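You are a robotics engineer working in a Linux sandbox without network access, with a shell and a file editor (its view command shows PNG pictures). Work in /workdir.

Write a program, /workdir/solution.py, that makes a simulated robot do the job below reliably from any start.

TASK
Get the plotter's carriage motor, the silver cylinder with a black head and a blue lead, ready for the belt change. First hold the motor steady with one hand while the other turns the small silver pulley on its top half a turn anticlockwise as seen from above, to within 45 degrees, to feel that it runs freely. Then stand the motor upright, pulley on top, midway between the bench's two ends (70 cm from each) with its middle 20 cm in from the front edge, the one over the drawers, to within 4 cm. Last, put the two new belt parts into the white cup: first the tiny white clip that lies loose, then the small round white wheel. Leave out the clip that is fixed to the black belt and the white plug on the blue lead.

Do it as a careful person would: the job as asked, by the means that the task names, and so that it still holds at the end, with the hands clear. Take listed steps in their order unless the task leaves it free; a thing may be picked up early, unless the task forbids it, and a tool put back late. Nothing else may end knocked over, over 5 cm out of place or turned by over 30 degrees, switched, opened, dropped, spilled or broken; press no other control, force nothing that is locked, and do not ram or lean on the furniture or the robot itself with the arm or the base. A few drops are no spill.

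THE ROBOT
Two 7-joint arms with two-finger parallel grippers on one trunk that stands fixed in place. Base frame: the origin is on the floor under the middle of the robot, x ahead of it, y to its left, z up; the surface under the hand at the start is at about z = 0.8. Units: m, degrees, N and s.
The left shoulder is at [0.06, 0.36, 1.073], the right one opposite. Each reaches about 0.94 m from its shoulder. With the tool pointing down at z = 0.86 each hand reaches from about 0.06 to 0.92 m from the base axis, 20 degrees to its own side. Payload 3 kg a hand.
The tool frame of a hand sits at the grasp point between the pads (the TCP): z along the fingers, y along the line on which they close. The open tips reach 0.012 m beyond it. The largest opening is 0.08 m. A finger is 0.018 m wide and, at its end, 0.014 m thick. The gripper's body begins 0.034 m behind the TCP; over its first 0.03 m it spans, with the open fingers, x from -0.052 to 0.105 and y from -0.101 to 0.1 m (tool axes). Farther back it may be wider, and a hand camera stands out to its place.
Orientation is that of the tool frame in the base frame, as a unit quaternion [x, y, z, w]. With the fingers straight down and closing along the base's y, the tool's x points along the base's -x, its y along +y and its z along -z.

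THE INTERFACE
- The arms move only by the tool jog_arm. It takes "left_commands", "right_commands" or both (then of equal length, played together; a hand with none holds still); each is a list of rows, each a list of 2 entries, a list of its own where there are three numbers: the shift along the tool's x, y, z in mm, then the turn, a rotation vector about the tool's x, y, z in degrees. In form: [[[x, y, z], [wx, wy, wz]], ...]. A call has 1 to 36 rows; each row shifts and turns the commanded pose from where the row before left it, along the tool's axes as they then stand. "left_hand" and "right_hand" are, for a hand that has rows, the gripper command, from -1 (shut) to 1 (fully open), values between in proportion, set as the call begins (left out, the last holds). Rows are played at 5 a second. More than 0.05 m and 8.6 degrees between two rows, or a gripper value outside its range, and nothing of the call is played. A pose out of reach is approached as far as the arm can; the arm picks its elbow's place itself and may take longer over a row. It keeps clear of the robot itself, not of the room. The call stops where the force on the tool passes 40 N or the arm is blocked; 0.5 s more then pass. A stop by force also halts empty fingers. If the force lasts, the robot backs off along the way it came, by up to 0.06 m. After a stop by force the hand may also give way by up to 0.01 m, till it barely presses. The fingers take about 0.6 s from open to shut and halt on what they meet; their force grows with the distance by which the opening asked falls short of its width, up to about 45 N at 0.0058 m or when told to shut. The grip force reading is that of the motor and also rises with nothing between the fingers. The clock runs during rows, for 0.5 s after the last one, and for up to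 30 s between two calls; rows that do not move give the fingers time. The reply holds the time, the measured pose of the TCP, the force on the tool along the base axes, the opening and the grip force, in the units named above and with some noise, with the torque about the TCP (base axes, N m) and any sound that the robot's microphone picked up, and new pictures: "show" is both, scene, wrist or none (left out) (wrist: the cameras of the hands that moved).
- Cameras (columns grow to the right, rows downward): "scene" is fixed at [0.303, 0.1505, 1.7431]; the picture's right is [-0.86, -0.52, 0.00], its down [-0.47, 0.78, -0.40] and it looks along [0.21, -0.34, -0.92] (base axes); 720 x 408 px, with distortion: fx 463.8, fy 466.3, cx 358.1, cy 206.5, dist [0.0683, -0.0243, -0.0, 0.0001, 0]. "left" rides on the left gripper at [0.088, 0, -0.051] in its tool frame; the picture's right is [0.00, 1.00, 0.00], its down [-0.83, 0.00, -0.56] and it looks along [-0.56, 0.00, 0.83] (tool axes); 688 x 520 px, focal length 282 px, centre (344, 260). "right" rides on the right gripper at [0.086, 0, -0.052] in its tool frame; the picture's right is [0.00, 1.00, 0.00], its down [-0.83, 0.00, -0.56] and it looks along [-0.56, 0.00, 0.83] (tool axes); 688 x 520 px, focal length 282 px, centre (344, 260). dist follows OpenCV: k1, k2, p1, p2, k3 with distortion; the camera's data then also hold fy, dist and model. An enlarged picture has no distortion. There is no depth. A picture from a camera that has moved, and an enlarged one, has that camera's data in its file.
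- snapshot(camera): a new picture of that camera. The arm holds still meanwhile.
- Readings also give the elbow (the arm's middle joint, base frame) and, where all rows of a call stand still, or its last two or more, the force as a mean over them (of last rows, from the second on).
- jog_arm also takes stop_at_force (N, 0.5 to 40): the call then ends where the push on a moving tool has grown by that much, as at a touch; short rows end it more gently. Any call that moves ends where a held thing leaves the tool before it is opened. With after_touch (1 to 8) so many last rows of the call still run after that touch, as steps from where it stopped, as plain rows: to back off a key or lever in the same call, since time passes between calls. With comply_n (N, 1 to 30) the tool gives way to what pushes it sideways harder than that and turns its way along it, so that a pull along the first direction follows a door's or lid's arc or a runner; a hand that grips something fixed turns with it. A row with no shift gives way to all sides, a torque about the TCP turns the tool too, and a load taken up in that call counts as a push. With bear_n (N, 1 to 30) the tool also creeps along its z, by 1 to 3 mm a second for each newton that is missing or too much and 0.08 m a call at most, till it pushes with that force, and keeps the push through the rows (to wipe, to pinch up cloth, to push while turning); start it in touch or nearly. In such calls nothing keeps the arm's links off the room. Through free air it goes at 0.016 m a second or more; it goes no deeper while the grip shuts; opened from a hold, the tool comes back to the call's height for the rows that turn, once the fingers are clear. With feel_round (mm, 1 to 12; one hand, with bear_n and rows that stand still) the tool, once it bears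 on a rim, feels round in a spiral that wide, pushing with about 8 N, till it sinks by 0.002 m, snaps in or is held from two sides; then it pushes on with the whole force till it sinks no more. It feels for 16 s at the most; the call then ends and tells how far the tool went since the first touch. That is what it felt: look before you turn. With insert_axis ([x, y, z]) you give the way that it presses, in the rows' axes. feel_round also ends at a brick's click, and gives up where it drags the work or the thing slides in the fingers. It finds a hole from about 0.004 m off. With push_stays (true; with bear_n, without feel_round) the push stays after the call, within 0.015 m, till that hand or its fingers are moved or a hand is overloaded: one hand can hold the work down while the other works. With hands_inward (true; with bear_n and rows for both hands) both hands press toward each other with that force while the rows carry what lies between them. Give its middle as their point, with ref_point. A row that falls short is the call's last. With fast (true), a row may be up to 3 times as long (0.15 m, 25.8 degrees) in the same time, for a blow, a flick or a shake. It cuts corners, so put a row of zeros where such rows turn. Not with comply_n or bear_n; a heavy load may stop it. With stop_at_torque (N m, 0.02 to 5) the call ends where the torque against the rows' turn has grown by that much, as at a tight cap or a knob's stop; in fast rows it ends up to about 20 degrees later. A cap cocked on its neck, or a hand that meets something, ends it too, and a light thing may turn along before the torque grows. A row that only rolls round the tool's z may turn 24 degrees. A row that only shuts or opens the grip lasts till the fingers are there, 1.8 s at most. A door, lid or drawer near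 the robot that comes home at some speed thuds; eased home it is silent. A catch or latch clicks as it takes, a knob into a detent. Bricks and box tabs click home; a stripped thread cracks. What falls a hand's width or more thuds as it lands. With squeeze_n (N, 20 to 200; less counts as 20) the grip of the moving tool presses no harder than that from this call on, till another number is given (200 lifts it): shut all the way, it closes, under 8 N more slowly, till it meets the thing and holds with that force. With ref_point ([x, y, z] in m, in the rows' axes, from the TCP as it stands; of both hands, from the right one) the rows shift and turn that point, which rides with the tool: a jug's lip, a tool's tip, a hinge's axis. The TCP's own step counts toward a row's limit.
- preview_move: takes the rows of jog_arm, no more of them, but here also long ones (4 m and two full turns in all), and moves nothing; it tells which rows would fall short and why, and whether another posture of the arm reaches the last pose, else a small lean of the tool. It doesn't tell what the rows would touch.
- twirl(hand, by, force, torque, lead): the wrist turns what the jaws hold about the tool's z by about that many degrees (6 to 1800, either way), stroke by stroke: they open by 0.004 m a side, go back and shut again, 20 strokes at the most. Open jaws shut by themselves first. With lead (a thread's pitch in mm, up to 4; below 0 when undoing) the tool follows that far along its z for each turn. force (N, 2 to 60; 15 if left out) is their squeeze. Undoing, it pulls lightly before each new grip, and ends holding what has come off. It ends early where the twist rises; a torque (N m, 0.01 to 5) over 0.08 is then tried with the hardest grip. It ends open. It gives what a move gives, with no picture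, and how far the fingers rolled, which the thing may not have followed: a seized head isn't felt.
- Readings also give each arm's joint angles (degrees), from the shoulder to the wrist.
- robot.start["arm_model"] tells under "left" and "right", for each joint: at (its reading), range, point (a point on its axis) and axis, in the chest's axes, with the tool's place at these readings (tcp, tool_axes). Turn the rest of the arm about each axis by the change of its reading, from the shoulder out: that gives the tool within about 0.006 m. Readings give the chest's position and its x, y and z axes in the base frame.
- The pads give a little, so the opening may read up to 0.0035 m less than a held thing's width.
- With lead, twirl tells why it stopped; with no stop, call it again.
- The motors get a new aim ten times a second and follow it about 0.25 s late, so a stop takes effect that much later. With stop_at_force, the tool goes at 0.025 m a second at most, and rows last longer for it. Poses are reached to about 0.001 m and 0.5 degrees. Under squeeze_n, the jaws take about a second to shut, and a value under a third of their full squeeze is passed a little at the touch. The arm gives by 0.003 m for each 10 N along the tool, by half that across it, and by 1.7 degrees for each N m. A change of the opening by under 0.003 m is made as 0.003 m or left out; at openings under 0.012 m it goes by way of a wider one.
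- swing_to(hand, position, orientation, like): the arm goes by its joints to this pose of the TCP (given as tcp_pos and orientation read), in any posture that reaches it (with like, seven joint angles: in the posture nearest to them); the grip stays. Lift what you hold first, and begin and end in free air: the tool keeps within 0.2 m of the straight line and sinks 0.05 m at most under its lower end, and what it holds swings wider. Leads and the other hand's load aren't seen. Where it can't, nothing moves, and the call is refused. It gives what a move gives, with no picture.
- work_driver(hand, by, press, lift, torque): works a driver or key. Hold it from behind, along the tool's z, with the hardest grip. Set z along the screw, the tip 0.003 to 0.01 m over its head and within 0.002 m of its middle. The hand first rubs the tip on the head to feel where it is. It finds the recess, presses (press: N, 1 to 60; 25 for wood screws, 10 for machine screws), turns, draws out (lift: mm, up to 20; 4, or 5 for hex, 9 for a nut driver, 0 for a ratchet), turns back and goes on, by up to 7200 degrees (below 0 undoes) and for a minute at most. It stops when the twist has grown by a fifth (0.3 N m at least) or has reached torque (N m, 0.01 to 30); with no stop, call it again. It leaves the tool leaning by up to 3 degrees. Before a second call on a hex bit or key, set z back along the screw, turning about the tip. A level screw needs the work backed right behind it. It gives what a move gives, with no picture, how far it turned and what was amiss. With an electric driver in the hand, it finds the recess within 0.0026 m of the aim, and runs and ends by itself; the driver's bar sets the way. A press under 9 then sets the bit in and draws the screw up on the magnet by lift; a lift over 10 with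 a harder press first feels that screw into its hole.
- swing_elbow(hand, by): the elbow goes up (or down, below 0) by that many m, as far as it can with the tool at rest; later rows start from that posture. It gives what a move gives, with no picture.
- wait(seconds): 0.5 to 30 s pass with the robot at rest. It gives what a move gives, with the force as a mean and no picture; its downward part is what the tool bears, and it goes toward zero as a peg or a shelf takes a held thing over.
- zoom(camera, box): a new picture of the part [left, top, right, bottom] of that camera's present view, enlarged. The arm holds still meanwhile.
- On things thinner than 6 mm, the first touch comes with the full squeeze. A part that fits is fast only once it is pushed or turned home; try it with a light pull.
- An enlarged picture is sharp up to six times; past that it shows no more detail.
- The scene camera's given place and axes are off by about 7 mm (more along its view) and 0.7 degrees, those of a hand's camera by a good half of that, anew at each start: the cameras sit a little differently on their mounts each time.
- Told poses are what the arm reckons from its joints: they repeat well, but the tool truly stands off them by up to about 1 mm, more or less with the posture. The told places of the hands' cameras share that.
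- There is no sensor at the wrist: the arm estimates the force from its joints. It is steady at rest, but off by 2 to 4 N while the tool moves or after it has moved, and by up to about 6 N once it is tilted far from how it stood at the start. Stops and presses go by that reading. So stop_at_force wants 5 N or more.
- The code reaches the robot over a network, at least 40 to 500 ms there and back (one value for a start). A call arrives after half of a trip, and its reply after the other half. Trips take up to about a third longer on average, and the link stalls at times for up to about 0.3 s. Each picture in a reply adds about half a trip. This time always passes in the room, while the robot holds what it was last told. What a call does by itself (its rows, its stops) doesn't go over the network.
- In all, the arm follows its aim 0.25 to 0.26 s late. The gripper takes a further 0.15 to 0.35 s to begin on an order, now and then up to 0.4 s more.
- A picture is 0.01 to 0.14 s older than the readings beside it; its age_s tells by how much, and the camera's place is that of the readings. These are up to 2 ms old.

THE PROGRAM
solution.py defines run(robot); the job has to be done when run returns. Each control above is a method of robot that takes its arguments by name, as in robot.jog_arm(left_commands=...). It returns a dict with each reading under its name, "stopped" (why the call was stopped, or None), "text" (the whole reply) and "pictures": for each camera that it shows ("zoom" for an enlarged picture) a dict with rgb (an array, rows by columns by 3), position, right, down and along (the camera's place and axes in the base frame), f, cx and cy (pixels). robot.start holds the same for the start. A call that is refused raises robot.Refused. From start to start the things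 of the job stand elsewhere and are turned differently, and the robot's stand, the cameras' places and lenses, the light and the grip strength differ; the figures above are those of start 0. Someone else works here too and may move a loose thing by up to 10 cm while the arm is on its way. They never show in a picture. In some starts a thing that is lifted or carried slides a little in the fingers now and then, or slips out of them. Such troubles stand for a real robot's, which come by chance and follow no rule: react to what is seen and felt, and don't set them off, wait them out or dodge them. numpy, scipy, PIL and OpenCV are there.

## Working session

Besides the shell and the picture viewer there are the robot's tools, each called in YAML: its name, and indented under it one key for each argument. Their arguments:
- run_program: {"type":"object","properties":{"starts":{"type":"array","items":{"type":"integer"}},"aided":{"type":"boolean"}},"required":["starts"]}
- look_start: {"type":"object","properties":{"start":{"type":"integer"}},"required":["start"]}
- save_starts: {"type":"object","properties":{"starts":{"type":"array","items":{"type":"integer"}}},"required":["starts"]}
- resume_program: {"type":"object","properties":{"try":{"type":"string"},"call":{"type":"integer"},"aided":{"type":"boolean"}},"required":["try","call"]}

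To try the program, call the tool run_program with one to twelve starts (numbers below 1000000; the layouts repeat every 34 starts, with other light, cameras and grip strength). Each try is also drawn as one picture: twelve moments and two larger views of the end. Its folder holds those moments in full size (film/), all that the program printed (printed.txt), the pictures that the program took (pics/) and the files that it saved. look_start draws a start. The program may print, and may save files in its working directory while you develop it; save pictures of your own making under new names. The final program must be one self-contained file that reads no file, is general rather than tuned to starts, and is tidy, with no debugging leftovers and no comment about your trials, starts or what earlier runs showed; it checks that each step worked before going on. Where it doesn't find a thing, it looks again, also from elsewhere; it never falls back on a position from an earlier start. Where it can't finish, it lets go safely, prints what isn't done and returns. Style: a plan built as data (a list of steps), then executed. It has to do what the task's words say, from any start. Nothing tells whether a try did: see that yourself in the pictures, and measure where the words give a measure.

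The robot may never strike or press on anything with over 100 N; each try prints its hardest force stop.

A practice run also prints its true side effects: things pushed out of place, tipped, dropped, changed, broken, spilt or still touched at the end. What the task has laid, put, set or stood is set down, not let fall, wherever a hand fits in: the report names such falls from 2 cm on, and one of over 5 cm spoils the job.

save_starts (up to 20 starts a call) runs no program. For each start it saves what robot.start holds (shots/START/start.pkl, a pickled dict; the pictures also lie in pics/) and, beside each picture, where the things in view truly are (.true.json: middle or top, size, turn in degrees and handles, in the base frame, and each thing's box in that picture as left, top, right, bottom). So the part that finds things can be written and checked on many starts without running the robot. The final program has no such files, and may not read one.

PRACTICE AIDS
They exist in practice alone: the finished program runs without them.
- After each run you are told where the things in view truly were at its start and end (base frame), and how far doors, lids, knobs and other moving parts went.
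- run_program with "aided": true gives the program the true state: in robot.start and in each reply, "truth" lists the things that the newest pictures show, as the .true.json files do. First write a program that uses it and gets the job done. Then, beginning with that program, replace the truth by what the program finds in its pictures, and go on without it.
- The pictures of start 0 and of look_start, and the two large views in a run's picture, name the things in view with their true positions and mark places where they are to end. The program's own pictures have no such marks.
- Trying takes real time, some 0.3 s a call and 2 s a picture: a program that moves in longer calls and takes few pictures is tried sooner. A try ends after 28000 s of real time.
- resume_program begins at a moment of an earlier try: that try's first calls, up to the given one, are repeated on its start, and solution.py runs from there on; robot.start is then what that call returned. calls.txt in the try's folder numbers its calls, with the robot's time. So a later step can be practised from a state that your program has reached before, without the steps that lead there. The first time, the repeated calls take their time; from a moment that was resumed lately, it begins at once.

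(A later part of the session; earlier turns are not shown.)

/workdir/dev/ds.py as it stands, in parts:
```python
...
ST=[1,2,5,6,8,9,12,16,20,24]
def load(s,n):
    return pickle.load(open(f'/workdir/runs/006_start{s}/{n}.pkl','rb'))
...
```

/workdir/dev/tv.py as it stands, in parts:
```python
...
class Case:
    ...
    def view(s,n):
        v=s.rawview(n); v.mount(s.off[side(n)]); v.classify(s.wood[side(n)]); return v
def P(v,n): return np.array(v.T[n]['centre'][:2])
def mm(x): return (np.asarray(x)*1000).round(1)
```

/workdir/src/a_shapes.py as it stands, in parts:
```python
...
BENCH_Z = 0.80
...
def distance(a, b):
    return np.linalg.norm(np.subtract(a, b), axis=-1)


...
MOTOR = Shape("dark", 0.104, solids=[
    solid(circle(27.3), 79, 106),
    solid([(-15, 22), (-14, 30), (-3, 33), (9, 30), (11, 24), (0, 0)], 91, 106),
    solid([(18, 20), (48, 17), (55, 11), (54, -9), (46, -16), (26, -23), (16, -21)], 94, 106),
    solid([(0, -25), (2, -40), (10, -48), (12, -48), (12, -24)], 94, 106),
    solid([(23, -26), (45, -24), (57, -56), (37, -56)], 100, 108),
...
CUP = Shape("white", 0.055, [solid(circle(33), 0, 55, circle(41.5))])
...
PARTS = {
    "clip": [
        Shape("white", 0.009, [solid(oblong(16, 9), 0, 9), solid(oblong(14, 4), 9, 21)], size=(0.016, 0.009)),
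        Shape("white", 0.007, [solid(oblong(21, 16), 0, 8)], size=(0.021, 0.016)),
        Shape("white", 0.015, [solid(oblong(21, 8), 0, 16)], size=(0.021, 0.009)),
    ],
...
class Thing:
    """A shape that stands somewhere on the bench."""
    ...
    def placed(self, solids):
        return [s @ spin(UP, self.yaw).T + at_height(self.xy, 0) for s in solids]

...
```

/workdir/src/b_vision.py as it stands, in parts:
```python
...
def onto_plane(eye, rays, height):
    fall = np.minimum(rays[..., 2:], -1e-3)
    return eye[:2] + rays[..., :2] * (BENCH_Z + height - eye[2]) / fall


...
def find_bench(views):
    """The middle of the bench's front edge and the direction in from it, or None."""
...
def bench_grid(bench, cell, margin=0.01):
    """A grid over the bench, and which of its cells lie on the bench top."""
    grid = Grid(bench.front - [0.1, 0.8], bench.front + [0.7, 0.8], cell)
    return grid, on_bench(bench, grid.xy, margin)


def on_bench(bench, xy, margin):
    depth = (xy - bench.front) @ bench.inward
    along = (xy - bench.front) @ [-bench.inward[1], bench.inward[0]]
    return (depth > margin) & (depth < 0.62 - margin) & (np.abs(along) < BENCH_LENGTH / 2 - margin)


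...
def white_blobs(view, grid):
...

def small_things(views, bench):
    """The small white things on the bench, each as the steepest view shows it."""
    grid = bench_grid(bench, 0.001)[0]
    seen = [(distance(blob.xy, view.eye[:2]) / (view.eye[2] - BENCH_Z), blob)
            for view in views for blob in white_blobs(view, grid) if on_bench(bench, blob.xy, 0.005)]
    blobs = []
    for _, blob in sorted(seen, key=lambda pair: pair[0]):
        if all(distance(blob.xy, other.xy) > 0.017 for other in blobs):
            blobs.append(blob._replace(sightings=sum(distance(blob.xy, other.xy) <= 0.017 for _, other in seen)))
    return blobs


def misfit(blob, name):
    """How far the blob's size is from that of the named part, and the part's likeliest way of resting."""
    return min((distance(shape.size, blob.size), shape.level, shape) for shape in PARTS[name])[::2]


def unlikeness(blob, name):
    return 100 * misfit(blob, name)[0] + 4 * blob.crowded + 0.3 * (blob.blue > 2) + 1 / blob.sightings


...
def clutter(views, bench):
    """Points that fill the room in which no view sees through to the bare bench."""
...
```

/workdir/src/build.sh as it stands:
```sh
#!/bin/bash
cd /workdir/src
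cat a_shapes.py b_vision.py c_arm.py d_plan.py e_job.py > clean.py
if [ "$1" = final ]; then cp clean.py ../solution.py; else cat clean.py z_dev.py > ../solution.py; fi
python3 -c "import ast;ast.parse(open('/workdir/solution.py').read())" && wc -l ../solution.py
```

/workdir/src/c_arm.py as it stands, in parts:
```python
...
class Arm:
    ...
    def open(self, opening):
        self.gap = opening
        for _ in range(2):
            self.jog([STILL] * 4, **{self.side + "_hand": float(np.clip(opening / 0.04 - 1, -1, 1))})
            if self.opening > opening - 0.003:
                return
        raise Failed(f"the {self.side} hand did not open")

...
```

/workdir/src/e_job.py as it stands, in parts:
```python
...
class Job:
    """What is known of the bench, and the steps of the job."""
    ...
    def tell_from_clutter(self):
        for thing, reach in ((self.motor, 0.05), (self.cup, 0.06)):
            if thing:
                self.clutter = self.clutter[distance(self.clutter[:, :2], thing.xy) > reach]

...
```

```bash
cd /workdir/src; cat e_job.py z_dev.py
```

```text
# --------------------------------------------------------------------- job

# Camera places for a look over the whole bench, as x, y, height and pitch, and shifts for further looks.
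SURVEY = {
    "left": [(0.30, 0.45, 0.45, -14), (0.33, 0.12, 0.35, -22), (0.60, 0.25, 0.37, -22)],
    "right": [(0.30, -0.45, 0.45, -14), (0.33, -0.18, 0.35, -22), (0.60, -0.32, 0.37, -22), (0.60, -0.03, 0.37, -22)],
}
SURVEY_SHIFTS = [(0, 0), (0.03, -0.04), (-0.03, 0.05), (0.05, -0.08)]
STROKE = 45


class Job:
    """What is known of the bench, and the steps of the job."""

    def __init__(self, robot):
        self.robot = robot
        self.left, self.right = self.arms = Arm(robot, "left"), Arm(robot, "right")
        self.surveys = 0
        self.views, self.blobs = [], []
        self.bench = self.clutter = self.motor = self.cup = self.first_mark = None
        self.last_seen, self.loads = {}, {}
        self.turned = 0

    # ---- looking

    def alone(self, arm):
        """The arm, with the other one out of its way unless that holds something."""
        for other in self.arms:
            if other is not arm and other not in self.loads:
                other.park()
        return arm

    def free_arms(self):
        return [arm for arm in self.arms if arm not in self.loads]

    def survey(self):
        """Look the whole bench over, each time from other places."""
        shift = SURVEY_SHIFTS[self.surveys % len(SURVEY_SHIFTS)]
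        self.surveys += 1
        self.views = []
        for arm in self.free_arms():
            self.alone(arm).ready()
            if arm.opening < 0.078:
                arm.open(0.08)
            views = []
            for x, y, height, pitch in SURVEY[arm.side]:
                pose = camera_pose(np.add((x, y), shift), height, 0, pitch)
                if arm.reaches([pose]):
                    arm.move([pose])
                    views.append(arm.picture())
            if not views:
                raise Failed(f"the {arm.side} hand cannot get a view of the bench")
            if arm.offset is None:
                arm.calibrate(views)
            self.views += map(arm.interpret, views)
        self.bench = self.bench or find_bench(self.views)
        if self.bench is None:
            raise Failed("the bench's edges were not found")
        self.clutter = clutter(self.views, self.bench)
        self.blobs = small_things(self.views, self.bench)
        self.tell_from_clutter()

    def tell_from_clutter(self):
        for thing, reach in ((self.motor, 0.05), (self.cup, 0.06)):
            if thing:
                self.clutter = self.clutter[distance(self.clutter[:, :2], thing.xy) > reach]

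    def look_down_on(self, xy, height):
        """A free arm and its view from straight above the place, or (None, None)."""
        for arm in sorted(self.free_arms(), key=lambda a: distance(a.shoulder[:2], xy) + 0.08 * a.sign):
            view = self.alone(arm).look_down_on(xy, height)
            if view:
                return arm, view
        return None, None

    def locate(self, name, shape, known, turns=(0,)):
        """A tall thing as seen from above: where it was, else wherever a survey suggests."""
        def guesses():
            if known:
                yield known
            for again in range(3):
                if again or known:
                    self.survey()
                yield from likely_places(self.views, self.bench, shape, turns[::3], 3)

        for guess in guesses():
            for _ in range(3):
                view = self.look_down_on(guess.xy, shape.level + 0.22)[1]
                guess = view and view.find(guess, 0.13, turns)
                if not guess or guess.score < 0.6:
                    break
                if distance(guess.xy, view.eye[:2]) < 0.02:
                    return guess
        raise Failed(f"the {name} was not found")

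    def locate_motor(self):
        self.motor = self.locate("motor", MOTOR, self.motor, np.arange(0, 360, 5))
        self.tell_from_clutter()

    def locate_cup(self):
        self.cup = self.locate("cup", CUP, self.cup)
        self.tell_from_clutter()

    def locate_part(self, name):
        """The part as seen from above, and points on whatever lies round it."""
        def places():
            if name in self.last_seen:
                yield self.last_seen[name]
            for again in range(3):
                if again or name in self.last_seen:
                    self.survey()
                for blob in sorted(self.blobs, key=lambda b: unlikeness(b, name))[:5]:
                    yield blob.xy

        for xy in places():
            for _ in range(3):
                arm, view = self.look_down_on(xy, 0.27)
                near = white_blobs(view, Grid.around(xy, 0.14, 0.0007)) if view else []
                near = [blob for blob in near if distance(blob.xy, xy) < 0.015 or as_part(blob, name, self.motor)]
                if not near:
                    break
                xy = min(near, key=lambda blob: unlikeness(blob, name)).xy
                if distance(xy, view.eye[:2]) > 0.015:
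                    continue
                close = white_blobs(arm.magnify(view, at_height(xy, 0), 0.045), Grid.around(xy, 0.03, 0.00025))
                parts = [part for part in (as_part(blob, name, self.motor) for blob in close) if part]
                if not parts:
                    break
                part = max(parts, key=lambda found: found.score)
                self.last_seen[name] = part.xy
                return part, surroundings(view, part, (self.motor, self.cup))
        raise Failed(f"the {name} was not found")

    def confirm(self, arm, name, thing, least, slack):
        """The thing as the hand's camera sees it now; it must still be about where it was."""
        found = arm.look().find(thing, 2 * slack)
        if found.score < least or distance(found.xy, thing.xy) > slack:
            raise Failed(f"the {name} is no longer where it was")
        return found

    def obstacles(self, without=None, lowest=0.02):
        """Points on all that stands on the bench, but for one thing."""
        points = self.clutter[self.clutter[:, 2] > BENCH_Z + lowest - 0.001]
        things = [Thing(SMALL_THING, blob.xy) for blob in self.blobs if blob.sightings > 1]
        if without:
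            points = points[distance(points[:, :2], without.xy) > 0.025]
            things = [thing for thing in things if distance(thing.xy, without.xy) > 0.015]
        things += [thing for thing in (self.motor, self.cup) if thing is not without]
        return np.vstack([points, *(thing.skin() for thing in things)])

    def take_stock(self):
        self.survey()
        self.locate_cup()

    # ---- holding and letting go

    def check_grip(self, arm):
        load = self.loads[arm]
        if arm.opening < 0.4 * load.width:
            raise Failed(f"the {load.name} slipped out")

    def carry(self, arm, way):
        try:
            arm.move(way, step=0.02)
        finally:
            self.last_seen[self.loads[arm].name] = arm.pose.p[:2]
        self.check_grip(arm)

    def set_down(self, arm, xy, opening):
        """Lower the load till it stands on the bench, and let it go."""
        load = self.loads[arm]
        arm.creep(Pose(at_height(xy, load.hang - 0.001), arm.pose.R), step=0.002)
        arm.open(opening)
        del self.loads[arm]
        arm.withdraw()

    def let_go(self):
        """Put down what the hands hold and get them clear of the bench."""
        for arm in (self.right, self.left):
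            load = self.loads.get(arm)
            if load and arm.opening > 0.003:
                if load.name != "motor":
                    points = self.obstacles(without=Thing(SMALL_THING, load.origin.p[:2]))
                    start, end = load.backed_clear(arm.pose, points), load.backed_clear(load.origin, points)
                    self.carry(arm, [start, *low_way(arm, [start, end], load, points, 0.025, 0.01), end])
                self.set_down(arm, arm.pose.p if load.name == "motor" else load.origin.p, arm.gap)
            else:
                self.loads.pop(arm, None)
                arm.open(arm.gap)
                arm.withdraw()

    # ---- the motor

    def motor_goal(self):
        """Where the motor's axis has to stand."""
        middle = (spin(UP, self.motor.yaw) @ MOTOR_MIDDLE)[:2]
        return self.bench.front + GOAL_INSET * self.bench.inward - middle

    def hold_motor(self):
        arm = self.left
        if arm in self.loads:
            return
        self.locate_motor()
        self.alone(arm).ready()
        arm.open(0.08)
        for hold in hold_options(self.motor, self.obstacles(without=self.motor))[:10]:
            pose, goal = hold_pose(self.motor.xy, hold), hold_pose(self.motor_goal(), hold)
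            try:
                arm.swing(raised(backed(pose, 0.07)), HOLD_JOINTS)
            except self.robot.Refused:
                continue
            if arm.reaches([backed(pose, 0.07), pose, goal, backed(goal, 0.07), raised(backed(goal, 0.07))]):
                break
        else:
            raise Failed("the motor cannot be reached from the side")
        seen = self.confirm(arm, "motor", self.motor, 0.45, 0.008)
        pose = hold_pose((seen.xy + self.motor.xy) / 2, hold)
        arm.move([backed(pose, 0.07)], step=0.02)
        self.confirm(arm, "motor", self.motor, 0.45, 0.01)
        if arm.creep(pose):
            raise Failed("the hand met something on its way to the motor")
        self.confirm(arm, "motor", self.motor, 0.25, 0.01)
        if abs(arm.shut(40) - BARREL_WIDTH) > 0.005:
            raise Failed("the fingers did not close on the motor's barrel")
        self.loads[arm] = Load("motor", BARREL_WIDTH, 0.025, arm.pose)

    def read_turn(self, facing):
        """Look at the held motor from above and update how far its pulley has turned."""
        view = self.right.look_down_on(self.motor.xy, MOTOR.level + 0.20, facing)
        found = view and view.find(self.motor, 0.015, np.arange(-15, 16, 3))
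        if not found or found.score < 0.35:
            raise Failed("the held motor cannot be seen from above")
        self.motor = found
        mark = pulley_mark(self.right.magnify(view, at_height(found.xy, PULLEY_TOP), 0.03), found)
        if mark is not None and self.first_mark is None:
            self.first_mark = mark - self.turned
        elif mark is not None:
            self.turned += wrap(mark - self.first_mark - self.turned)

    def stroke_pulley(self, angle, facing):
        """Turn the pulley by the angle, in strokes with a new grip for each."""
        arm, count = self.right, int(abs(angle) / (STROKE + 3)) + 1
        step = angle / count

        def route(middle):
            first, last = (turn_pose(self.motor.xy, middle + side * step / 2) for side in (-1, 1))
            return [raised(backed(first, 0.05)), backed(first, 0.03), first, last, backed(last, 0.07)]

        middle = arm.first_in_reach([(abs(turn), facing + turn) for turn in (0, 12, -8, 24, 34)], route)
        if middle is None:
            raise Failed("the pulley is out of reach")
        entry, near, first, last, _ = route(middle)
        arm.open(0.032)
        arm.move([entry, near], step=0.02)
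        if arm.creep(first):
            raise Failed("the hand met something on its way to the pulley")
        for _ in range(count):
            arm.move([first])
            if abs(arm.shut(20) - PULLEY_WIDTH) > 0.004:
                raise Failed("the fingers did not close on the pulley")
            self.check_grip(self.left)
            arm.jog(arm.rows([Pose(arm.pose.p + last.p - first.p, last.R)], 0.02, 6))
            self.turned += wrap(attitude(arm.pose)[0] - attitude(first)[0])
            arm.open(0.032)
        arm.withdraw()

    def turn_pulley(self, angle):
        self.hold_motor()
        facing = attitude(self.left.pose)[0] + 168
        self.read_turn(facing)
        for _ in range(3):
            if abs(angle - self.turned) < 18:
                return
            self.stroke_pulley(angle - self.turned, facing)
            self.read_turn(facing)
        if abs(angle - self.turned) > 30:
            raise Failed(f"the pulley has turned by {self.turned:.0f} degrees")

    def motor_spot(self):
        """The goal, shifted a little if that leaves more room to the things beside it."""
        goal, points = self.motor_goal(), self.obstacles(without=self.motor)
        spots = [goal + reach * heading(a)[:2] for reach in (0, 0.008, 0.015) for a in range(0, 360, 45)]
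        rooms = [distance(points[:, :2], spot).min() for spot in spots]
        best = np.argmin([distance(spot, goal) + 2 * max(0, 0.07 - room) for spot, room in zip(spots, rooms)])
        return spots[best], rooms[best]

    def stand_motor(self):
        arm = self.left
        self.hold_motor()
        self.alone(arm)
        load, spot = self.loads[arm], self.motor_spot()[0]
        end = moved(arm.pose, np.r_[spot - self.motor.xy, 0])
        way = low_way(arm, [arm.pose, end], load, self.obstacles(without=self.motor, lowest=0.01), 0.008, 0.004)
        self.carry(arm, way)
        self.motor = replace(self.motor, xy=spot)
        self.set_down(arm, end.p, 0.08)
        self.check_motor()

    def check_motor(self):
        self.locate_motor()
        if distance(self.motor.xy, self.motor_goal()) > 0.026:
            raise Failed("the motor does not stand at its place")

    # ---- the parts

    def drop_options(self, arm, load, points):
        """(cost, facing) pairs for going down into the cup."""
        options = []
        for facing in range(-180, 180, 20):
            pose = Pose(at_height(self.cup.xy, 0.025), tool_axes(facing, 0))
            if max(arm.strain(pose), arm.strain(moved(pose, 0.07 * UP))) < 1:
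                room = approach_room(pose, 0.03, points, (0, 0.03, 0.06))
                turn = abs(arm.twist(pose) - arm.twist(load.origin)) if load else 0
                options.append((arm.strain(pose) ** 2 + turn / 200 + 150 * max(0, 0.02 - room), facing))
        return options

    def pick(self, name):
        """Take the part, if possible with a hand that also reaches the cup, and return that arm."""
        part, around = self.locate_part(name)
        points = np.vstack([self.obstacles(without=part), around])
        points = nearby(points, part.xy, 0.25)
        options = {arm: grasp_options(arm, part, points) for arm in self.arms}

        def effort(arm):
            drop = min(self.drop_options(arm, None, self.obstacles(without=self.cup)), default=(2.5,))[0]
            return min((cost for cost, _ in options[arm]), default=np.inf) + drop

        for arm in sorted(self.arms, key=effort):
            self.alone(arm).ready()
            grasp = arm.first_in_reach(options[arm], lambda g: [raised(backed(g.pose, 0.12)), backed(g.pose, 0.12), g.pose])
            if grasp:
                break
        else:
            raise Failed(f"the {name} is out of reach")
        arm.open(grasp.opening)
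        arm.move([raised(backed(grasp.pose, 0.12))])
        self.check_tall_things(arm)
        arm.move([backed(grasp.pose, 0.12), backed(grasp.pose, 0.06)], step=0.02)
        self.check_tall_things(arm)
        seen = self.confirm(arm, name, part, 0.15, 0.007)
        pose = moved(grasp.pose, np.r_[(seen.xy - part.xy) * ramp(seen.score, 0.1, 0.7), 0])
        if arm.creep(pose):
            raise Failed(f"the hand met something on its way to the {name}")
        self.confirm(arm, name, seen, 0.12, 0.007)
        width = arm.shut(25)
        if not 0.003 < width < max(part.shape.size) + 0.004:
            raise Failed(f"the fingers did not close on the {name}")
        self.loads[arm] = Load(name, max(width, grasp.width - 0.002), 0.013, arm.pose)
        self.blobs = [blob for blob in self.blobs if distance(blob.xy, part.xy) > 0.015]
        self.clutter = self.clutter[distance(self.clutter[:, :2], part.xy) > 0.025]
        return arm

    def check_tall_things(self, arm):
        """The cup and the motor must be where they were, as far as the hand's camera shows them."""
        view = arm.look()
        for name, thing in (("cup", self.cup), ("motor", self.motor)):
            seen = view.sample("near thing", thing.placed(thing.shape.solids)[0][1:])
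            if np.isfinite(seen).mean() > 0.4 and np.nanmean(seen) < 0.7:
                raise Failed(f"the {name} is no longer where it was")

    def carry_to(self, arm, ends, points):
        """Carry the load to just short of the first of the end poses that can be reached, and return that."""
        load = self.loads[arm]
        start = load.backed_clear(arm.pose, points) if load.rise_needed(arm.pose, points, 0.005) > 0 else arm.pose
        for end in ends:
            options = carry_options(arm, self.bench, start, load.backed_clear(end, points), load, points)
            way = arm.first_in_reach(options, lambda w: [start, *w[::4], w[-1], end], 4)
            if way:
                self.carry(arm, [start, *way])
                return end
        raise Failed(f"there is no way to carry the {load.name}")

    def set_aside(self, arm, towards):
        """Put the load down on the free spot nearest to a place, where both hands reach it."""
        load, points = self.loads[arm], self.obstacles(lowest=0)
        grid, top = bench_grid(self.bench, 0.03, margin=0.09)
        spots = [xy for xy in grid.xy[top] if distance(xy, self.motor_goal()) > 0.13
                 and all(a.strain(Pose(at_height(xy, 0.02), TOOL_DOWN)) < 0.9 for a in self.arms)]
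        spots.sort(key=lambda xy: distance(xy, towards) + 10 * max(0, 0.07 - distance(points[:, :2], xy).min()))
        ends = [Pose(at_height(xy, load.hang), load.origin.R) for xy in spots[:12]]
        ends = [end for end in ends if approach_room(end, arm.gap, points) > 0.008]
        end = self.carry_to(arm, ends, self.obstacles())
        self.set_down(arm, end.p, arm.gap)

    def lower_into_cup(self, arm):
        load = self.loads[arm]
        for _ in range(4):
            options = sorted(self.drop_options(arm, load, self.obstacles(without=self.cup)))[:5]
            lid = np.array([at_height(xy, CUP.level) for xy in Grid.around(self.cup.xy, 0.07, 0.014).xy.reshape(-1, 2)])
            ends = [drop_pose(self.cup, load, facing) for _, facing in options]
            end = self.carry_to(arm, ends, np.vstack([self.obstacles(), lid]))
            found = arm.look().find(self.cup, 0.12)
            shift = np.r_[found.xy - self.cup.xy, 0]
            if found.score < 0.4:
                self.locate_cup()
                continue
            self.cup = found
            if np.linalg.norm(shift) < 0.005:
                break
        else:
            raise Failed("the cup does not stay in its place")
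        end = moved(end, shift)
        self.carry(arm, [raised(end, arm.pose.p[2] - BENCH_Z)])
        if arm.creep(moved(end, 0.008 * UP)):
            raise Failed(f"the {load.name} did not go down into the cup")
        arm.creep(end, step=0.002)
        self.check_grip(arm)
        self.confirm(arm, "cup", self.cup, 0.25, 0.01)
        arm.open(load.width + RELEASE)
        del self.loads[arm]
        arm.withdraw()

    def put_in_cup(self, name):
        for _ in range(3):
            self.locate_cup()
            arm = self.pick(name)
            if self.drop_options(arm, None, self.obstacles(without=self.cup)):
                return self.lower_into_cup(arm)
            self.set_aside(arm, (self.last_seen[name] + self.cup.xy) / 2)
        raise Failed(f"no hand reaches both the {name} and the cup")

    def clear_hands(self):
        self.locate_cup()
        for arm in self.arms:
            arm.park()


Step = namedtuple("Step", "text action arguments", defaults=((),))

PLAN = [
    Step("look the bench over", Job.take_stock),
    Step("hold the motor steady", Job.hold_motor),
    Step("turn the pulley half a turn anticlockwise", Job.turn_pulley, (180,)),
    Step("stand the motor at its place", Job.stand_motor),
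    Step("look the bench over again", Job.take_stock),
    Step("put the clip into the cup", Job.put_in_cup, ("clip",)),
    Step("put the wheel into the cup", Job.put_in_cup, ("wheel",)),
    Step("get the hands clear", Job.clear_hands),
]
ATTEMPTS = 6


def attempt(job, action, *arguments):
    """Do something; returns what went wrong, or None."""
    try:
        action(job, *arguments)
    except (Failed, job.robot.Refused) as trouble:
        return str(trouble)
    return None


def run(robot):
    job = Job(robot)
    for number, step in enumerate(PLAN):
        for _ in range(ATTEMPTS):
            trouble = attempt(job, step.action, *step.arguments)
            if trouble is None:
                break
            print(f"{step.text}: {trouble}")
            attempt(job, Job.let_go)
        else:
            print("Not done: " + "; ".join(later.text for later in PLAN[number:]))
            return
    print("The job is done.")


# ==== dev harness
import pickle as _pk, traceback as _tb, time as _time
_run = run
class _Proxy:
    def __init__(s, robot):
        s._r = robot; s.start = robot.start; s.Refused = robot.Refused; s.log = []; s.txt = open('log.txt', 'w'); s.clock = 0; s.all = {}
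        s._keep('start', {}, robot.start)
    def _keep(s, name, kw, r):
        d = dict(r); d['pictures'] = {k: {a: (cv2.imencode('.png', b)[1] if a == 'rgb' else b) for a, b in p.items()} for k, p in r.get('pictures', {}).items()}
        s.log.append((name, kw, d)); s.clock = r.get('clock', s.clock)
        for t in r.get('truth', []):
            o = s.all.get(t['name'])
            if o and 'centre' in t and t['name'] != 'cover screw' and 'screw' not in t['name'] and 'spring' not in t['name'] and np.linalg.norm(np.array(o['centre']) - t['centre']) > 0.002:
                s.say('   TRUTH', t['name'], t['centre'], t.get('yaw'), t.get('tilt'))
            s.all[t['name']] = t
    def say(s, *a):
        print(f'[{len(s.log)-1} {s.clock:.0f}s]', *a, file=s.txt, flush=True)
    def __getattr__(s, name):
        f = getattr(s._r, name)
        def call(**kw):
            try: r = f(**kw)
            except s.Refused as e:
                s.log.append((name, kw, {'refused': str(e)})); s.say('REFUSED', name, e); raise
            s._keep(name, kw, r)
            if r.get('stopped'): s.say('STOP', r['stopped'])
            if name == 'preview_move' and 'every row is in reach' not in r['text']: s.say('  preview:', r['text'][:200].replace('\n', ' '))
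            if 'heard' in r.get('text', '') or 'sound' in r.get('text', ''): s.say('SOUND', [l for l in r['text'].split('\n') if 'heard' in l or 'sound' in l])
            return r
        return call
def _short(x):
    if isinstance(x, Thing): return f'T({x.xy[0]:.4f},{x.xy[1]:.4f},{float(x.yaw):.0f},s{x.score:.2f})'
    if isinstance(x, Arm): return x.side
    if isinstance(x, Pose): return f'P({x.p[0]:.3f},{x.p[1]:.3f},{x.p[2]:.3f},f{attitude(x)[0]:.0f},p{attitude(x)[1]:.0f})'
    if isinstance(x, Grasp): return f'G({_short(x.pose)},{x.width:.3f},{x.opening:.3f})'
    if isinstance(x, (float, np.floating)): return f'{x:.4f}'
    if isinstance(x, np.ndarray): return str(x.round(4)) if x.size < 5 else f'<{len(x)}>'
    if isinstance(x, (View, Job, Shape)): return '_'
    if isinstance(x, (tuple, list)): return '(' + ','.join(map(_short, x)) + ')' if len(x) < 8 else f'[{len(x)} {_short(x[0])}..{_short(x[-1])}]'
    return str(x)[:40]
_px = None
def _trace(owner, name, extra=None):
    f = getattr(owner, name) if owner else globals()[name]
    def g(*a, **k):
        try: r = f(*a, **k)
        except Exception as e:
            _px.say(name, 'RAISED', repr(e)[:120]); raise
        _px.say(name, *map(_short, a), '->', _short(r), extra(*a) if extra else ''); return r
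    setattr(owner, name, g) if owner else globals().__setitem__(name, g)
for _n in ('locate', 'locate_part', 'motor_spot', 'carry_to', 'set_down', 'let_go'): _trace(Job, _n)
_trace(Job, 'survey', lambda j: f'bench {j.bench.front.round(4)} blobs ' + ' '.join(f'{b.xy.round(3)}x{b.sightings}' for b in j.blobs))
_trace(Job, 'read_turn', lambda j, f: f'turned {j.turned:.1f} first {j.first_mark}')
_trace(View, 'find'); _trace(None, 'camera_offset')
_trace(None, 'as_part', lambda b, n, m: '')
for _n in ('shut', 'creep', 'swing', 'open'): _trace(Arm, _n, lambda a, *r: f'at {_short(a.pose)} w {a.opening:.4f} F {a.reading[a.side+"_ft_force"]}')
_trace(Job, 'carry', lambda j, a, w: f'top {max(p.p[2] for p in w):.3f} w {a.opening:.4f}')
def run(robot):
    global _px
    _px = _Proxy(robot); t = _time.time()
    try: _run(_px)
    except Exception: _tb.print_exc()
    finally:
        if not hasattr(robot, 'replay'): _pk.dump(_px.log, open('log.pkl', 'wb'))
        print(f'clock {_px.clock:.0f} calls {len(_px.log)} real {_time.time()-t:.0f}')
```

```bash
cd /workdir/dev; cat ds.py tv.py t4.py sh.py mont.py
```

```text
import pickle, numpy as np, cv2, glob
from scipy.spatial.transform import Rotation as Rot
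np.set_printoptions(precision=4, suppress=True, linewidth=170)
ST=[1,2,5,6,8,9,12,16,20,24]
def load(s,n):
    return pickle.load(open(f'/workdir/runs/006_start{s}/{n}.pkl','rb'))
SIDE={'sv0':'left','sv2':'left','sv3':'left','sv1':'right','sv4':'right','sv5':'right','sv6':'right','motor':'right','cup':'right','clip':'right','plug':'left','wheel':'left','clip_pre':'right','cup_pre':'right','turn0':'right','turn1':'right'}
def side(n):
    if n.startswith('hold'): return 'left'
    if n.startswith('cal'): return n.split('_')[1]
    return SIDE.get(n) or SIDE[n[1:]]
def raw(s,n):
    r=load(s,n); h=side(n); st=r['state']
    pic=r['pictures'].get('zoom') or r['pictures'][h]
    return pic,np.array(st[h+'_tcp_pos']),Rot.from_quat(st[h+'_orientation']).as_matrix(),st[h+'_width'],r['all']
from ds import *
import time,sys
exec(open('/workdir/src/a_shapes.py').read()+open('/workdir/src/b_vision.py').read())
class Case:
    def __init__(s,st):
        s.st=st; s.off={}; s.wood={}; s.sv=[]
        for h,names in (('left',['sv0','sv2','sv3']),('right',['sv1','sv4','sv5','sv6'])):
            vs=[s.rawview(n) for n in names]
            s.off[h],c=camera_offset(vs); s.c=c
            for v in vs: v.mount(s.off[h])
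            s.wood[h]=np.median(np.vstack([v.wood_samples() for v in vs]),0)
            for v in vs: v.classify(s.wood[h])
            s.sv+=vs
        s.T=s.sv[-1].T
    def rawview(s,n):
        pic,p,R,w,T=raw(s.st,n); v=View(pic,Pose(p,R),w); v.T=T; v.rgb=pic['rgb']; return v
    def view(s,n):
        v=s.rawview(n); v.mount(s.off[side(n)]); v.classify(s.wood[side(n)]); return v
def P(v,n): return np.array(v.T[n]['centre'][:2])
def mm(x): return (np.asarray(x)*1000).round(1)
from tv import *
exec(open('/workdir/src/c_arm.py').read()+open('/workdir/src/d_plan.py').read()+open('/workdir/src/e_job.py').read())
class FR:
    def __init__(s,st): s.start=pickle.load(open(f'/workdir/shots/{st}/start.pkl','rb'))
for st in ST:
    c=Case(st); j=Job(FR(st)); j.views=c.sv; j.bench=find_bench(c.sv)
    t0=time.time(); j.clutter=clutter(c.sv,j.bench); t1=time.time(); j.blobs=small_things(c.sv,j.bench); t2=time.time()
    j.motor=Thing(MOTOR,P(c,'motor pulley'),c.T['carriage motor']['yaw']+90); j.cup=Thing(CUP,P(c,'rinsing cup')); j.tell_from_clutter()
    def nm(xy):
        k=min(('spare belt clip','spare idler pulley','motor lead plug'),key=lambda n:distance(P(c,n),xy)); 
        return k.split()[-1] if distance(P(c,k),xy)<0.012 else str((xy-j.bench.front).round(2))
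    print(st,len(j.clutter),'clip:',[(nm(b.xy),round(float(unlikeness(b,'clip')),1),int(b.sightings)) for b in sorted(j.blobs,key=lambda b:unlikeness(b,'clip'))][:6],len(j.blobs))
    print('     wheel:',[(nm(b.xy),round(float(unlikeness(b,'wheel')),1)) for b in sorted(j.blobs,key=lambda b:unlikeness(b,'wheel'))][:3])
    H=hold_options(j.motor,j.obstacles(without=j.motor)); t3=time.time()
    sp=j.motor_spot()
    print('     ',H[0],mm(sp[0]-j.motor_goal()),round(sp[1],3),'t %.1f %.1f %.1f'%(t1-t0,t2-t1,t3-t2))
    j.motor=replace(j.motor,xy=sp[0])
    for name,tn in(('clip','spare belt clip'),('wheel','spare idler pulley')):
        part=Thing(PARTS[name][0],P(c,tn),c.T[tn]['yaw']+90); pts=nearby(j.obstacles(without=part),part.xy,0.25); t=time.time(); s=''
        for arm in j.arms:
            o=grasp_options(arm,part,pts); d=min(j.drop_options(arm,None,j.obstacles(without=j.cup)),default=None)
            if o:
                k,g=min(o,key=lambda x:x[0]); s+=f' {arm.side} {k:.2f} f{attitude(g.pose)[0]:.0f} p{attitude(g.pose)[1]:.0f} w{g.width} o{g.opening:.3f} room {approach_room(g.pose,g.opening,pts):.3f} drop {d and round(d[0],2)} |'
        print('     ',name,s,'%.1f'%(time.time()-t))
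import sys
from pk import *
# usage: sh.py cols scale starts names
cols=int(sys.argv[1]); sc=float(sys.argv[2])
ims=[]
for s in sys.argv[3].split(','):
    for n in sys.argv[4].split(','):
        try:
            im=bgr(pic(f'/workdir/runs/006_start{s}/{n}.pkl')).copy()
        except FileNotFoundError:
            im=np.zeros((520,688,3),np.uint8)
        cv2.putText(im,f'{s} {n}',(5,25),0,0.9,(0,0,255),2); ims.append(im)
mont(ims,'/workdir/dev/m.png',cols,sc)
import cv2, numpy as np, sys
def mont(ims,out,cols=3,scale=1.0):
    ims=[cv2.imread(i) if isinstance(i,str) else i for i in ims]
    ims=[cv2.cvtColor(i,cv2.COLOR_GRAY2BGR) if i.ndim==2 else i for i in ims]
    h=max(i.shape[0] for i in ims); w=max(i.shape[1] for i in ims)
    rows=(len(ims)+cols-1)//cols
    M=np.zeros((rows*h,cols*w,3),np.uint8)
    for k,i in enumerate(ims):
        M[k//cols*h:k//cols*h+i.shape[0],k%cols*w:k%cols*w+i.shape[1]]=i
    if scale!=1: M=cv2.resize(M,None,fx=scale,fy=scale,interpolation=cv2.INTER_AREA)
    cv2.imwrite(out,M)
if __name__=='__main__':
    mont(sys.argv[3:],'/workdir/dev/m.png',int(sys.argv[1]),float(sys.argv[2]))
```

```bash
cd /workdir/src; python3 - <<'E'
import re
b=open('b_vision.py').read()
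old=b[b.index('def small_things('):b.index('def misfit(')]
new='''def sightings(views, bench):
    """(eye, blob) pairs for the small white things that the views show on the bench."""
    grid = bench_grid(bench, 0.001)[0]
    return [(view.eye, blob) for view in views for blob in white_blobs(view, grid) if on_bench(bench, blob.xy, 0.005)]


def hides(thing, eye, xy):
    """Whether the thing stands between the eye and a place on the bench."""
    for body in thing.placed([*thing.shape.solids, *thing.shape.extra]):
        outline = cv2.convexHull(onto_plane(eye, body.reshape(-1, 3) - eye, 0.011).astype(np.float32))
        if cv2.pointPolygonTest(outline, tuple(xy), True) > -0.004:
            return True
    return False


def small_things(seen):
    """The blobs of some sightings, each once and as the steepest view shows it."""
    blobs = []
    for _, blob in sorted(seen, key=lambda pair: distance(pair[1].xy, pair[0][:2]) / (pair[0][2] - BENCH_Z)):
        if all(distance(blob.xy, other.xy) > 0.017 for other in blobs):
            blobs.append(blob._replace(sightings=sum(distance(blob.xy, other.xy) <= 0.017 for _, other in seen)))
    return blobs


'''
b=b.replace(old,new); open('b_vision.py','w').write(b)
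e=open('e_job.py').read()
e=e.replace("self.views, self.blobs = [], []","self.views, self.seen = [], []")
e=e.replace("self.blobs = small_things(self.views, self.bench)","self.seen = sightings(self.views, self.bench)")
e=e.replace("""                self.clutter = self.clutter[distance(self.clutter[:, :2], thing.xy) > reach]
""","""                self.clutter = self.clutter[distance(self.clutter[:, :2], thing.xy) > reach]
                self.seen = [(eye, blob) for eye, blob in self.seen if not hides(thing, eye, blob.xy)]
""")
e=e.replace("sorted(self.blobs, key","sorted(small_things(self.seen), key")
e=e.replace("for blob in self.blobs if blob.sightings > 1]","for blob in small_things(self.seen) if blob.sightings > 1]")
e=e.replace("self.blobs = [blob for blob in self.blobs if distance(blob.xy, part.xy) > 0.015]","self.seen = [(eye, blob) for eye, blob in self.seen if distance(blob.xy, part.xy) > 0.017]")
open('e_job.py','w').write(e)
z=open('z_dev.py').read()
z=z.replace("for b in j.blobs","for b in small_things(j.seen)")
open('z_dev.py','w').write(z)
E
cd ../dev; cat > t5.py <<'E'
from tv import *
exec(open('/workdir/src/c_arm.py').read()+open('/workdir/src/d_plan.py').read()+open('/workdir/src/e_job.py').read())
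class FR:
    def __init__(s,st): s.start=pickle.load(open(f'/workdir/shots/{st}/start.pkl','rb'))
for st in ST:
    c=Case(st); j=Job(FR(st)); j.views=c.sv; j.bench=find_bench(c.sv)
    j.clutter=clutter(c.sv,j.bench); j.seen=sightings(c.sv,j.bench)
    j.motor=Thing(MOTOR,P(c,'motor pulley'),c.T['carriage motor']['yaw']+90); j.cup=Thing(CUP,P(c,'rinsing cup')); j.tell_from_clutter()
    def nm(xy):
        k=min(('spare belt clip','spare idler pulley','motor lead plug'),key=lambda n:distance(P(c,n),xy)); 
        return k.split()[-1] if distance(P(c,k),xy)<0.012 else str((xy-j.bench.front).round(2))
    B=small_things(j.seen)
    print(st,len(B))
    for b in sorted(B,key=lambda b:unlikeness(b,'clip')):
        print('    %-14s'%nm(b.xy),mm(b.size),'d%.0f b%.0f c%.2f n%d'%(b.dark,b.blue,b.crowded,b.sightings),'%.1f %.1f'%(unlikeness(b,'clip'),unlikeness(b,'wheel')))
E
python3 t5.py
```

```text
1 15
    clip           [17.5 16.5] d0 b0 c0.00 n4 0.6 0.9
    plug           [23.5 13.5] d18 b0 c0.05 n6 0.7 0.4
    pulley         [28.8 25.2] d0 b0 c0.00 n5 1.4 0.7
    [0.28 0.11]    [19.7  8.3] d34 b26 c0.18 n3 1.5 2.1
    [0.3  0.11]    [23.1  6.2] d40 b4 c0.14 n3 1.5 2.0
    [0.23 0.09]    [19.2  8.3] d35 b27 c0.19 n2 1.8 2.3
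    [0.3  0.03]    [24.5  5.4] d65 b4 c0.18 n2 2.0 2.4
    [0.32 0.07]    [19.5  7.5] d123 b0 c0.30 n1 2.4 3.0
    [0.2  0.08]    [9.5 4.5] d46 b0 c0.19 n1 2.6 3.5
    [ 0.48 -0.62]  [36.  19.8] d153 b0 c0.24 n2 3.0 2.7
    [ 0.51 -0.23]  [26.8 24.6] d134 b0 c0.37 n2 3.0 2.3
    [ 0.21 -0.54]  [36.5 22.5] d26 b64 c0.16 n2 3.1 2.7
    [0.25 0.09]    [35.4  5. ] d48 b7 c0.12 n1 3.3 3.2
    [0.54 0.24]    [11.9  6.8] d174 b0 c0.45 n1 3.3 4.2
    [ 0.49 -0.21]  [30.5 26.5] d143 b0 c0.39 n2 3.5 2.7
2 14
    plug           [21.5 13.5] d21 b1 c0.04 n7 0.6 0.6
    clip           [26.7  9.7] d1 b0 c0.01 n2 1.1 1.0
    pulley         [26.5 25.5] d0 b0 c0.00 n4 1.3 0.5
    [0.27 0.12]    [17.5  6.5] d49 b22 c0.24 n3 1.9 2.6
    [0.31 0.07]    [9.7 7.6] d51 b0 c0.23 n2 2.1 3.0
    [0.19 0.11]    [13.6  8.7] d54 b2 c0.24 n1 2.2 3.1
    [0.25 0.11]    [10.3  8. ] d50 b4 c0.22 n2 2.3 3.2
    [0.17 0.11]    [9.6 7. ] d55 b1 c0.26 n1 2.7 3.6
    [ 0.2  -0.55]  [36.5 21.5] d12 b59 c0.14 n3 2.8 2.5
    [0.23 0.09]    [11.4  5.7] d43 b21 c0.26 n1 2.9 3.8
    [ 0.5  -0.23]  [26.3 23.5] d146 b0 c0.39 n2 3.0 2.3
    [ 0.47 -0.63]  [38.7 18.2] d148 b0 c0.22 n2 3.2 2.9
    [0.3  0.04]    [20.7  4. ] d82 b28 c0.35 n1 3.2 3.7
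    [ 0.24 -0.6 ]  [38.1 10.9] d306 b0 c0.50 n1 4.7 4.4
5 19
    clip           [24.6 13.3] d0 b0 c0.00 n2 1.0 0.6
    plug           [26.5 15.5] d23 b1 c0.05 n5 1.0 0.7
    [ 0.46 -0.56]  [16.   7.5] d32 b0 c0.08 n1 1.5 2.4
    [0.3  0.03]    [21.   7.6] d57 b11 c0.21 n2 1.8 2.3
    [ 0.48 -0.56]  [21.5  8.5] d81 b0 c0.18 n1 1.8 2.3
    [0.33 0.06]    [11.9  4.9] d38 b0 c0.18 n2 1.8 2.8
    [0.32 0.04]    [12.5  7.6] d48 b5 c0.21 n2 2.0 2.9
    [0.31 0.11]    [9.7 6.9] d44 b1 c0.26 n2 2.2 3.2
    [0.18 0.11]    [17.7  6.9] d47 b20 c0.21 n1 2.4 3.1
    [0.28 0.11]    [9.5 4.1] d38 b0 c0.15 n1 2.4 3.4
    [0.23 0.1 ]    [21.6  8. ] d77 b14 c0.25 n1 2.4 3.0
    pulley         [33.  25.3] d41 b20 c0.10 n2 2.7 2.1
    [0.26 0.12]    [28.8  7.2] d65 b20 c0.20 n1 2.9 2.9
    [ 0.51 -0.23]  [28.7 25.7] d133 b0 c0.35 n2 3.1 2.4
    [0.29 0.04]    [32.3  4.7] d123 b32 c0.44 n2 3.8 3.8
    [0.31 0.07]    [23.8  4.5] d115 b7 c0.49 n1 3.8 4.2
    [ 0.48 -0.62]  [37.4 22.6] d220 b1 c0.32 n1 4.1 3.6
    [ 0.21 -0.54]  [37.5 24.5] d82 b56 c0.23 n1 4.1 3.6
    [ 0.49 -0.21]  [34.3 27.3] d171 b0 c0.44 n1 4.5 3.9
6 16
    clip           [21.5 11.5] d0 b0 c0.00 n3 0.6 0.7
    plug           [25.5 13.5] d19 b2 c0.05 n6 0.9 0.5
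    pulley         [25.2 24.5] d0 b0 c0.00 n4 1.2 0.4
    [0.28 0.11]    [21.4  5.3] d45 b4 c0.14 n5 1.4 2.0
    [0.3  0.11]    [22.1  6.3] d38 b5 c0.13 n3 1.5 2.0
    [0.31 0.04]    [24.5  6.9] d39 b7 c0.14 n4 1.5 1.8
    [0.32 0.05]    [14.8  6.8] d44 b0 c0.13 n1 1.8 2.7
    [0.19 0.1 ]    [23.7  6.4] d43 b3 c0.12 n1 2.2 2.5
    [0.33 0.08]    [9.4 6.4] d29 b4 c0.18 n2 2.2 3.2
    [0.32 0.1 ]    [9.4 5.9] d38 b4 c0.19 n2 2.3 3.2
    [0.25 0.08]    [23.   4.2] d46 b10 c0.14 n1 2.4 2.8
    [0.22 0.09]    [34.7  7.8] d44 b8 c0.11 n3 2.4 2.3
    [ 0.51 -0.23]  [26.1 23.2] d133 b0 c0.37 n2 2.9 2.2
    [ 0.48 -0.63]  [35.5 19.3] d145 b0 c0.22 n2 2.9 2.6
    [ 0.21 -0.54]  [36.5 22.5] d27 b63 c0.16 n2 3.1 2.7
    [ 0.49 -0.21]  [31.5 28.5] d136 b0 c0.36 n1 4.1 3.3
8 18
    clip           [22.4 10.3] d0 b0 c0.04 n7 0.5 0.7
    [0.25 0.09]    [20.8  9.1] d38 b19 c0.15 n2 1.4 2.0
    pulley         [30.9 25.5] d0 b0 c0.01 n5 1.6 0.9
    plug           [24.7 14.1] d30 b4 c0.19 n3 1.8 1.5
    [ 0.47 -0.57]  [26.5  9.2] d98 b1 c0.21 n2 1.9 1.9
    plug           [31.4 18.9] d16 b18 c0.09 n3 2.1 1.9
    [0.29 0.01]    [17.5  9.7] d53 b35 c0.24 n1 2.4 3.0
    [0.27 0.08]    [34.5  5.8] d37 b6 c0.11 n3 2.5 2.4
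    [0.29 0.09]    [13.5  4. ] d40 b5 c0.19 n1 2.6 3.5
    [0.2  0.14]    [41.6 24.6] d0 b0 c0.01 n3 2.6 2.1
    [0.28 0.1 ]    [17.2  5.1] d52 b21 c0.24 n1 2.7 3.4
    [ 0.5  -0.23]  [25.8 24.1] d132 b0 c0.37 n2 2.9 2.2
    [0.3  0.02]    [28.1  8.3] d73 b38 c0.27 n1 3.1 3.1
    [0.25 0.07]    [41.3  5. ] d45 b0 c0.09 n1 3.4 3.3
    [ 0.2  -0.55]  [37.5 22.5] d80 b65 c0.25 n2 3.6 3.1
    [ 0.47 -0.63]  [37.9 19.5] d161 b3 c0.28 n2 3.6 3.4
    [0.23 0.08]    [43.2  9.9] d43 b6 c0.10 n1 3.9 3.7
    [ 0.5 -0.2]    [35.5 27.7] d148 b0 c0.38 n1 4.4 3.7
9 11
    plug           [23.5 16.5] d18 b2 c0.04 n6 0.6 0.6
    clip           [17.6 15.4] d0 b0 c0.00 n4 0.6 0.9
    [0.31 0.11]    [21.8  7.2] d34 b0 c0.15 n1 1.8 2.3
    [0.3  0.09]    [21.1  5.1] d62 b0 c0.21 n1 2.2 2.8
    pulley         [29.3 28. ] d35 b12 c0.09 n5 2.3 1.5
    [0.32 0.08]    [10.4  7.6] d40 b0 c0.23 n1 2.5 3.4
    [ 0.51 -0.23]  [25.9 22.8] d129 b0 c0.36 n2 2.8 2.2
    [0.24 0.1 ]    [26.9  8.1] d78 b13 c0.25 n1 2.9 3.0
    [ 0.48 -0.63]  [33.6 18.4] d147 b0 c0.25 n1 3.3 3.0
    [ 0.2  -0.55]  [35.5 25.5] d107 b47 c0.29 n3 3.5 3.0
    [0.3  0.03]    [37.6 13. ] d120 b17 c0.27 n1 4.1 3.7
12 14
    clip           [22.5 11.5] d0 b0 c0.01 n4 0.6 0.6
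    plug           [22.5 17.5] d23 b8 c0.07 n6 0.9 1.1
    pulley         [25.5 24.5] d0 b0 c0.00 n3 1.3 0.5
    [0.21 0.25]    [15.6  5.9] d24 b0 c0.11 n1 1.8 2.6
    [0.23 0.09]    [21.2  8.1] d41 b16 c0.16 n1 2.1 2.6
    [0.31 0.1 ]    [9.5 5.5] d41 b0 c0.18 n1 2.5 3.4
    [0.28 0.11]    [17.7  4. ] d54 b21 c0.25 n1 2.8 3.5
    [ 0.51 -0.23]  [26.7 24. ] d129 b0 c0.36 n2 2.9 2.2
    [0.3  0.03]    [30.5 10.4] d59 b30 c0.20 n1 3.1 2.9
    [ 0.21 -0.55]  [36.5 24.5] d30 b54 c0.17 n2 3.3 2.7
    [ 0.48 -0.63]  [36.6 19.6] d156 b0 c0.25 n1 3.6 3.3
    [ 0.5  -0.21]  [31.5 28.5] d147 b0 c0.39 n2 3.7 2.9
    [0.31 0.05]    [42.7 12.4] d58 b13 c0.20 n2 3.8 3.5
    [0.31 0.03]    [44.5 10.1] d149 b0 c0.24 n2 3.8 3.5
16 10
    clip           [16.5 12.5] d0 b0 c0.01 n4 0.6 1.0
    plug           [25.5 15.3] d11 b0 c0.05 n4 0.9 0.6
    pulley         [27.5 25.5] d0 b0 c0.00 n3 1.5 0.7
    [ 0.39 -0.03]  [15.5  6. ] d33 b11 c0.19 n3 1.7 2.6
    [ 0.42 -0.03]  [22.4  4.5] d52 b11 c0.20 n4 1.8 2.3
    [ 0.51 -0.22]  [26.1 22.2] d126 b0 c0.36 n3 2.6 2.1
    [ 0.48 -0.62]  [30.3 19.7] d175 b1 c0.30 n2 2.7 2.5
    [ 0.21 -0.54]  [34.5 22.5] d50 b60 c0.19 n2 3.1 2.6
    [ 0.37 -0.03]  [33.7  4.6] d58 b9 c0.14 n1 3.2 3.2
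    [0.43 0.06]    [12.6 11.7] d184 b0 c0.49 n1 3.4 4.1
20 11
    clip           [22.7 11. ] d0 b0 c0.00 n3 0.6 0.7
    plug           [23.3 14.7] d18 b2 c0.05 n4 0.7 0.5
    pulley         [24.5 23.5] d0 b0 c0.00 n4 1.1 0.3
    [0.24 0.13]    [23.9  6.8] d41 b9 c0.15 n2 1.8 2.1
    [0.17 0.09]    [9.9 5.2] d42 b25 c0.24 n3 2.3 3.2
    [0.26 0.11]    [9.4 5.2] d44 b0 c0.18 n1 2.5 3.4
    [0.27 0.13]    [32.8  6.3] d48 b3 c0.12 n1 3.0 2.9
    [ 0.5  -0.23]  [26.9 24.8] d139 b0 c0.38 n2 3.1 2.3
    [0.2 0.1]      [31.  6.] d136 b28 c0.39 n2 3.4 3.4
    [0.28 0.06]    [11.5  5.5] d107 b12 c0.46 n1 3.7 4.7
    [ 0.2  -0.54]  [38.5 22.5] d43 b59 c0.18 n1 3.9 3.5
24 14
    clip           [18.2 13.9] d0 b0 c0.00 n6 0.5 0.7
    plug           [26.5 13.5] d14 b10 c0.06 n4 1.4 1.1
    [0.24 0.11]    [17.3  4.9] d52 b8 c0.18 n4 1.7 2.4
    [0.27 0.11]    [27.7  4.6] d38 b17 c0.15 n2 2.2 2.4
    [0.3  0.09]    [31.7  8. ] d37 b0 c0.08 n1 2.4 2.3
    pulley         [32.5 26.5] d43 b10 c0.09 n3 2.6 1.9
    [0.31 0.07]    [9.7 8.3] d51 b0 c0.24 n1 2.6 3.5
    [0.31 0.11]    [33.6  6.3] d46 b8 c0.13 n2 2.6 2.6
    [ 0.51 -0.23]  [27.3 24. ] d131 b0 c0.35 n2 2.9 2.2
    [0.3  0.04]    [29.7 10.4] d63 b14 c0.23 n1 3.1 2.9
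    [ 0.21 -0.54]  [37.5 22.5] d19 b67 c0.17 n2 3.3 2.8
    [0.29 0.02]    [18.4  5.2] d86 b32 c0.42 n1 3.4 4.0
    [ 0.48 -0.63]  [39.3 19.3] d173 b1 c0.27 n2 3.4 3.2
    [ 0.5  -0.21]  [34.5 30.5] d129 b0 c0.34 n1 4.3 3.6
```

```bash
cd /workdir/src; python3 - <<'E'
b=open('b_vision.py').read()
b=b.replace("""    return 100 * misfit(blob, name)[0] + 4 * blob.crowded + 0.3 * (blob.blue > 2) + 1 / blob.sightings
""","""    \"\"\"A rough rank for a blob that may have been seen from far off and at a slant.\"\"\"
    size = 60 * misfit(blob, name)[0] + 60 * abs(blob.size[1] - PARTS[name][0].size[1])
    return size + 4 * blob.crowded + 0.4 * (blob.blue + blob.dark > 8) + 1 / blob.sightings
""")
open('b_vision.py','w').write(b)
E
./build.sh
```

```text
1382 ../solution.py
```

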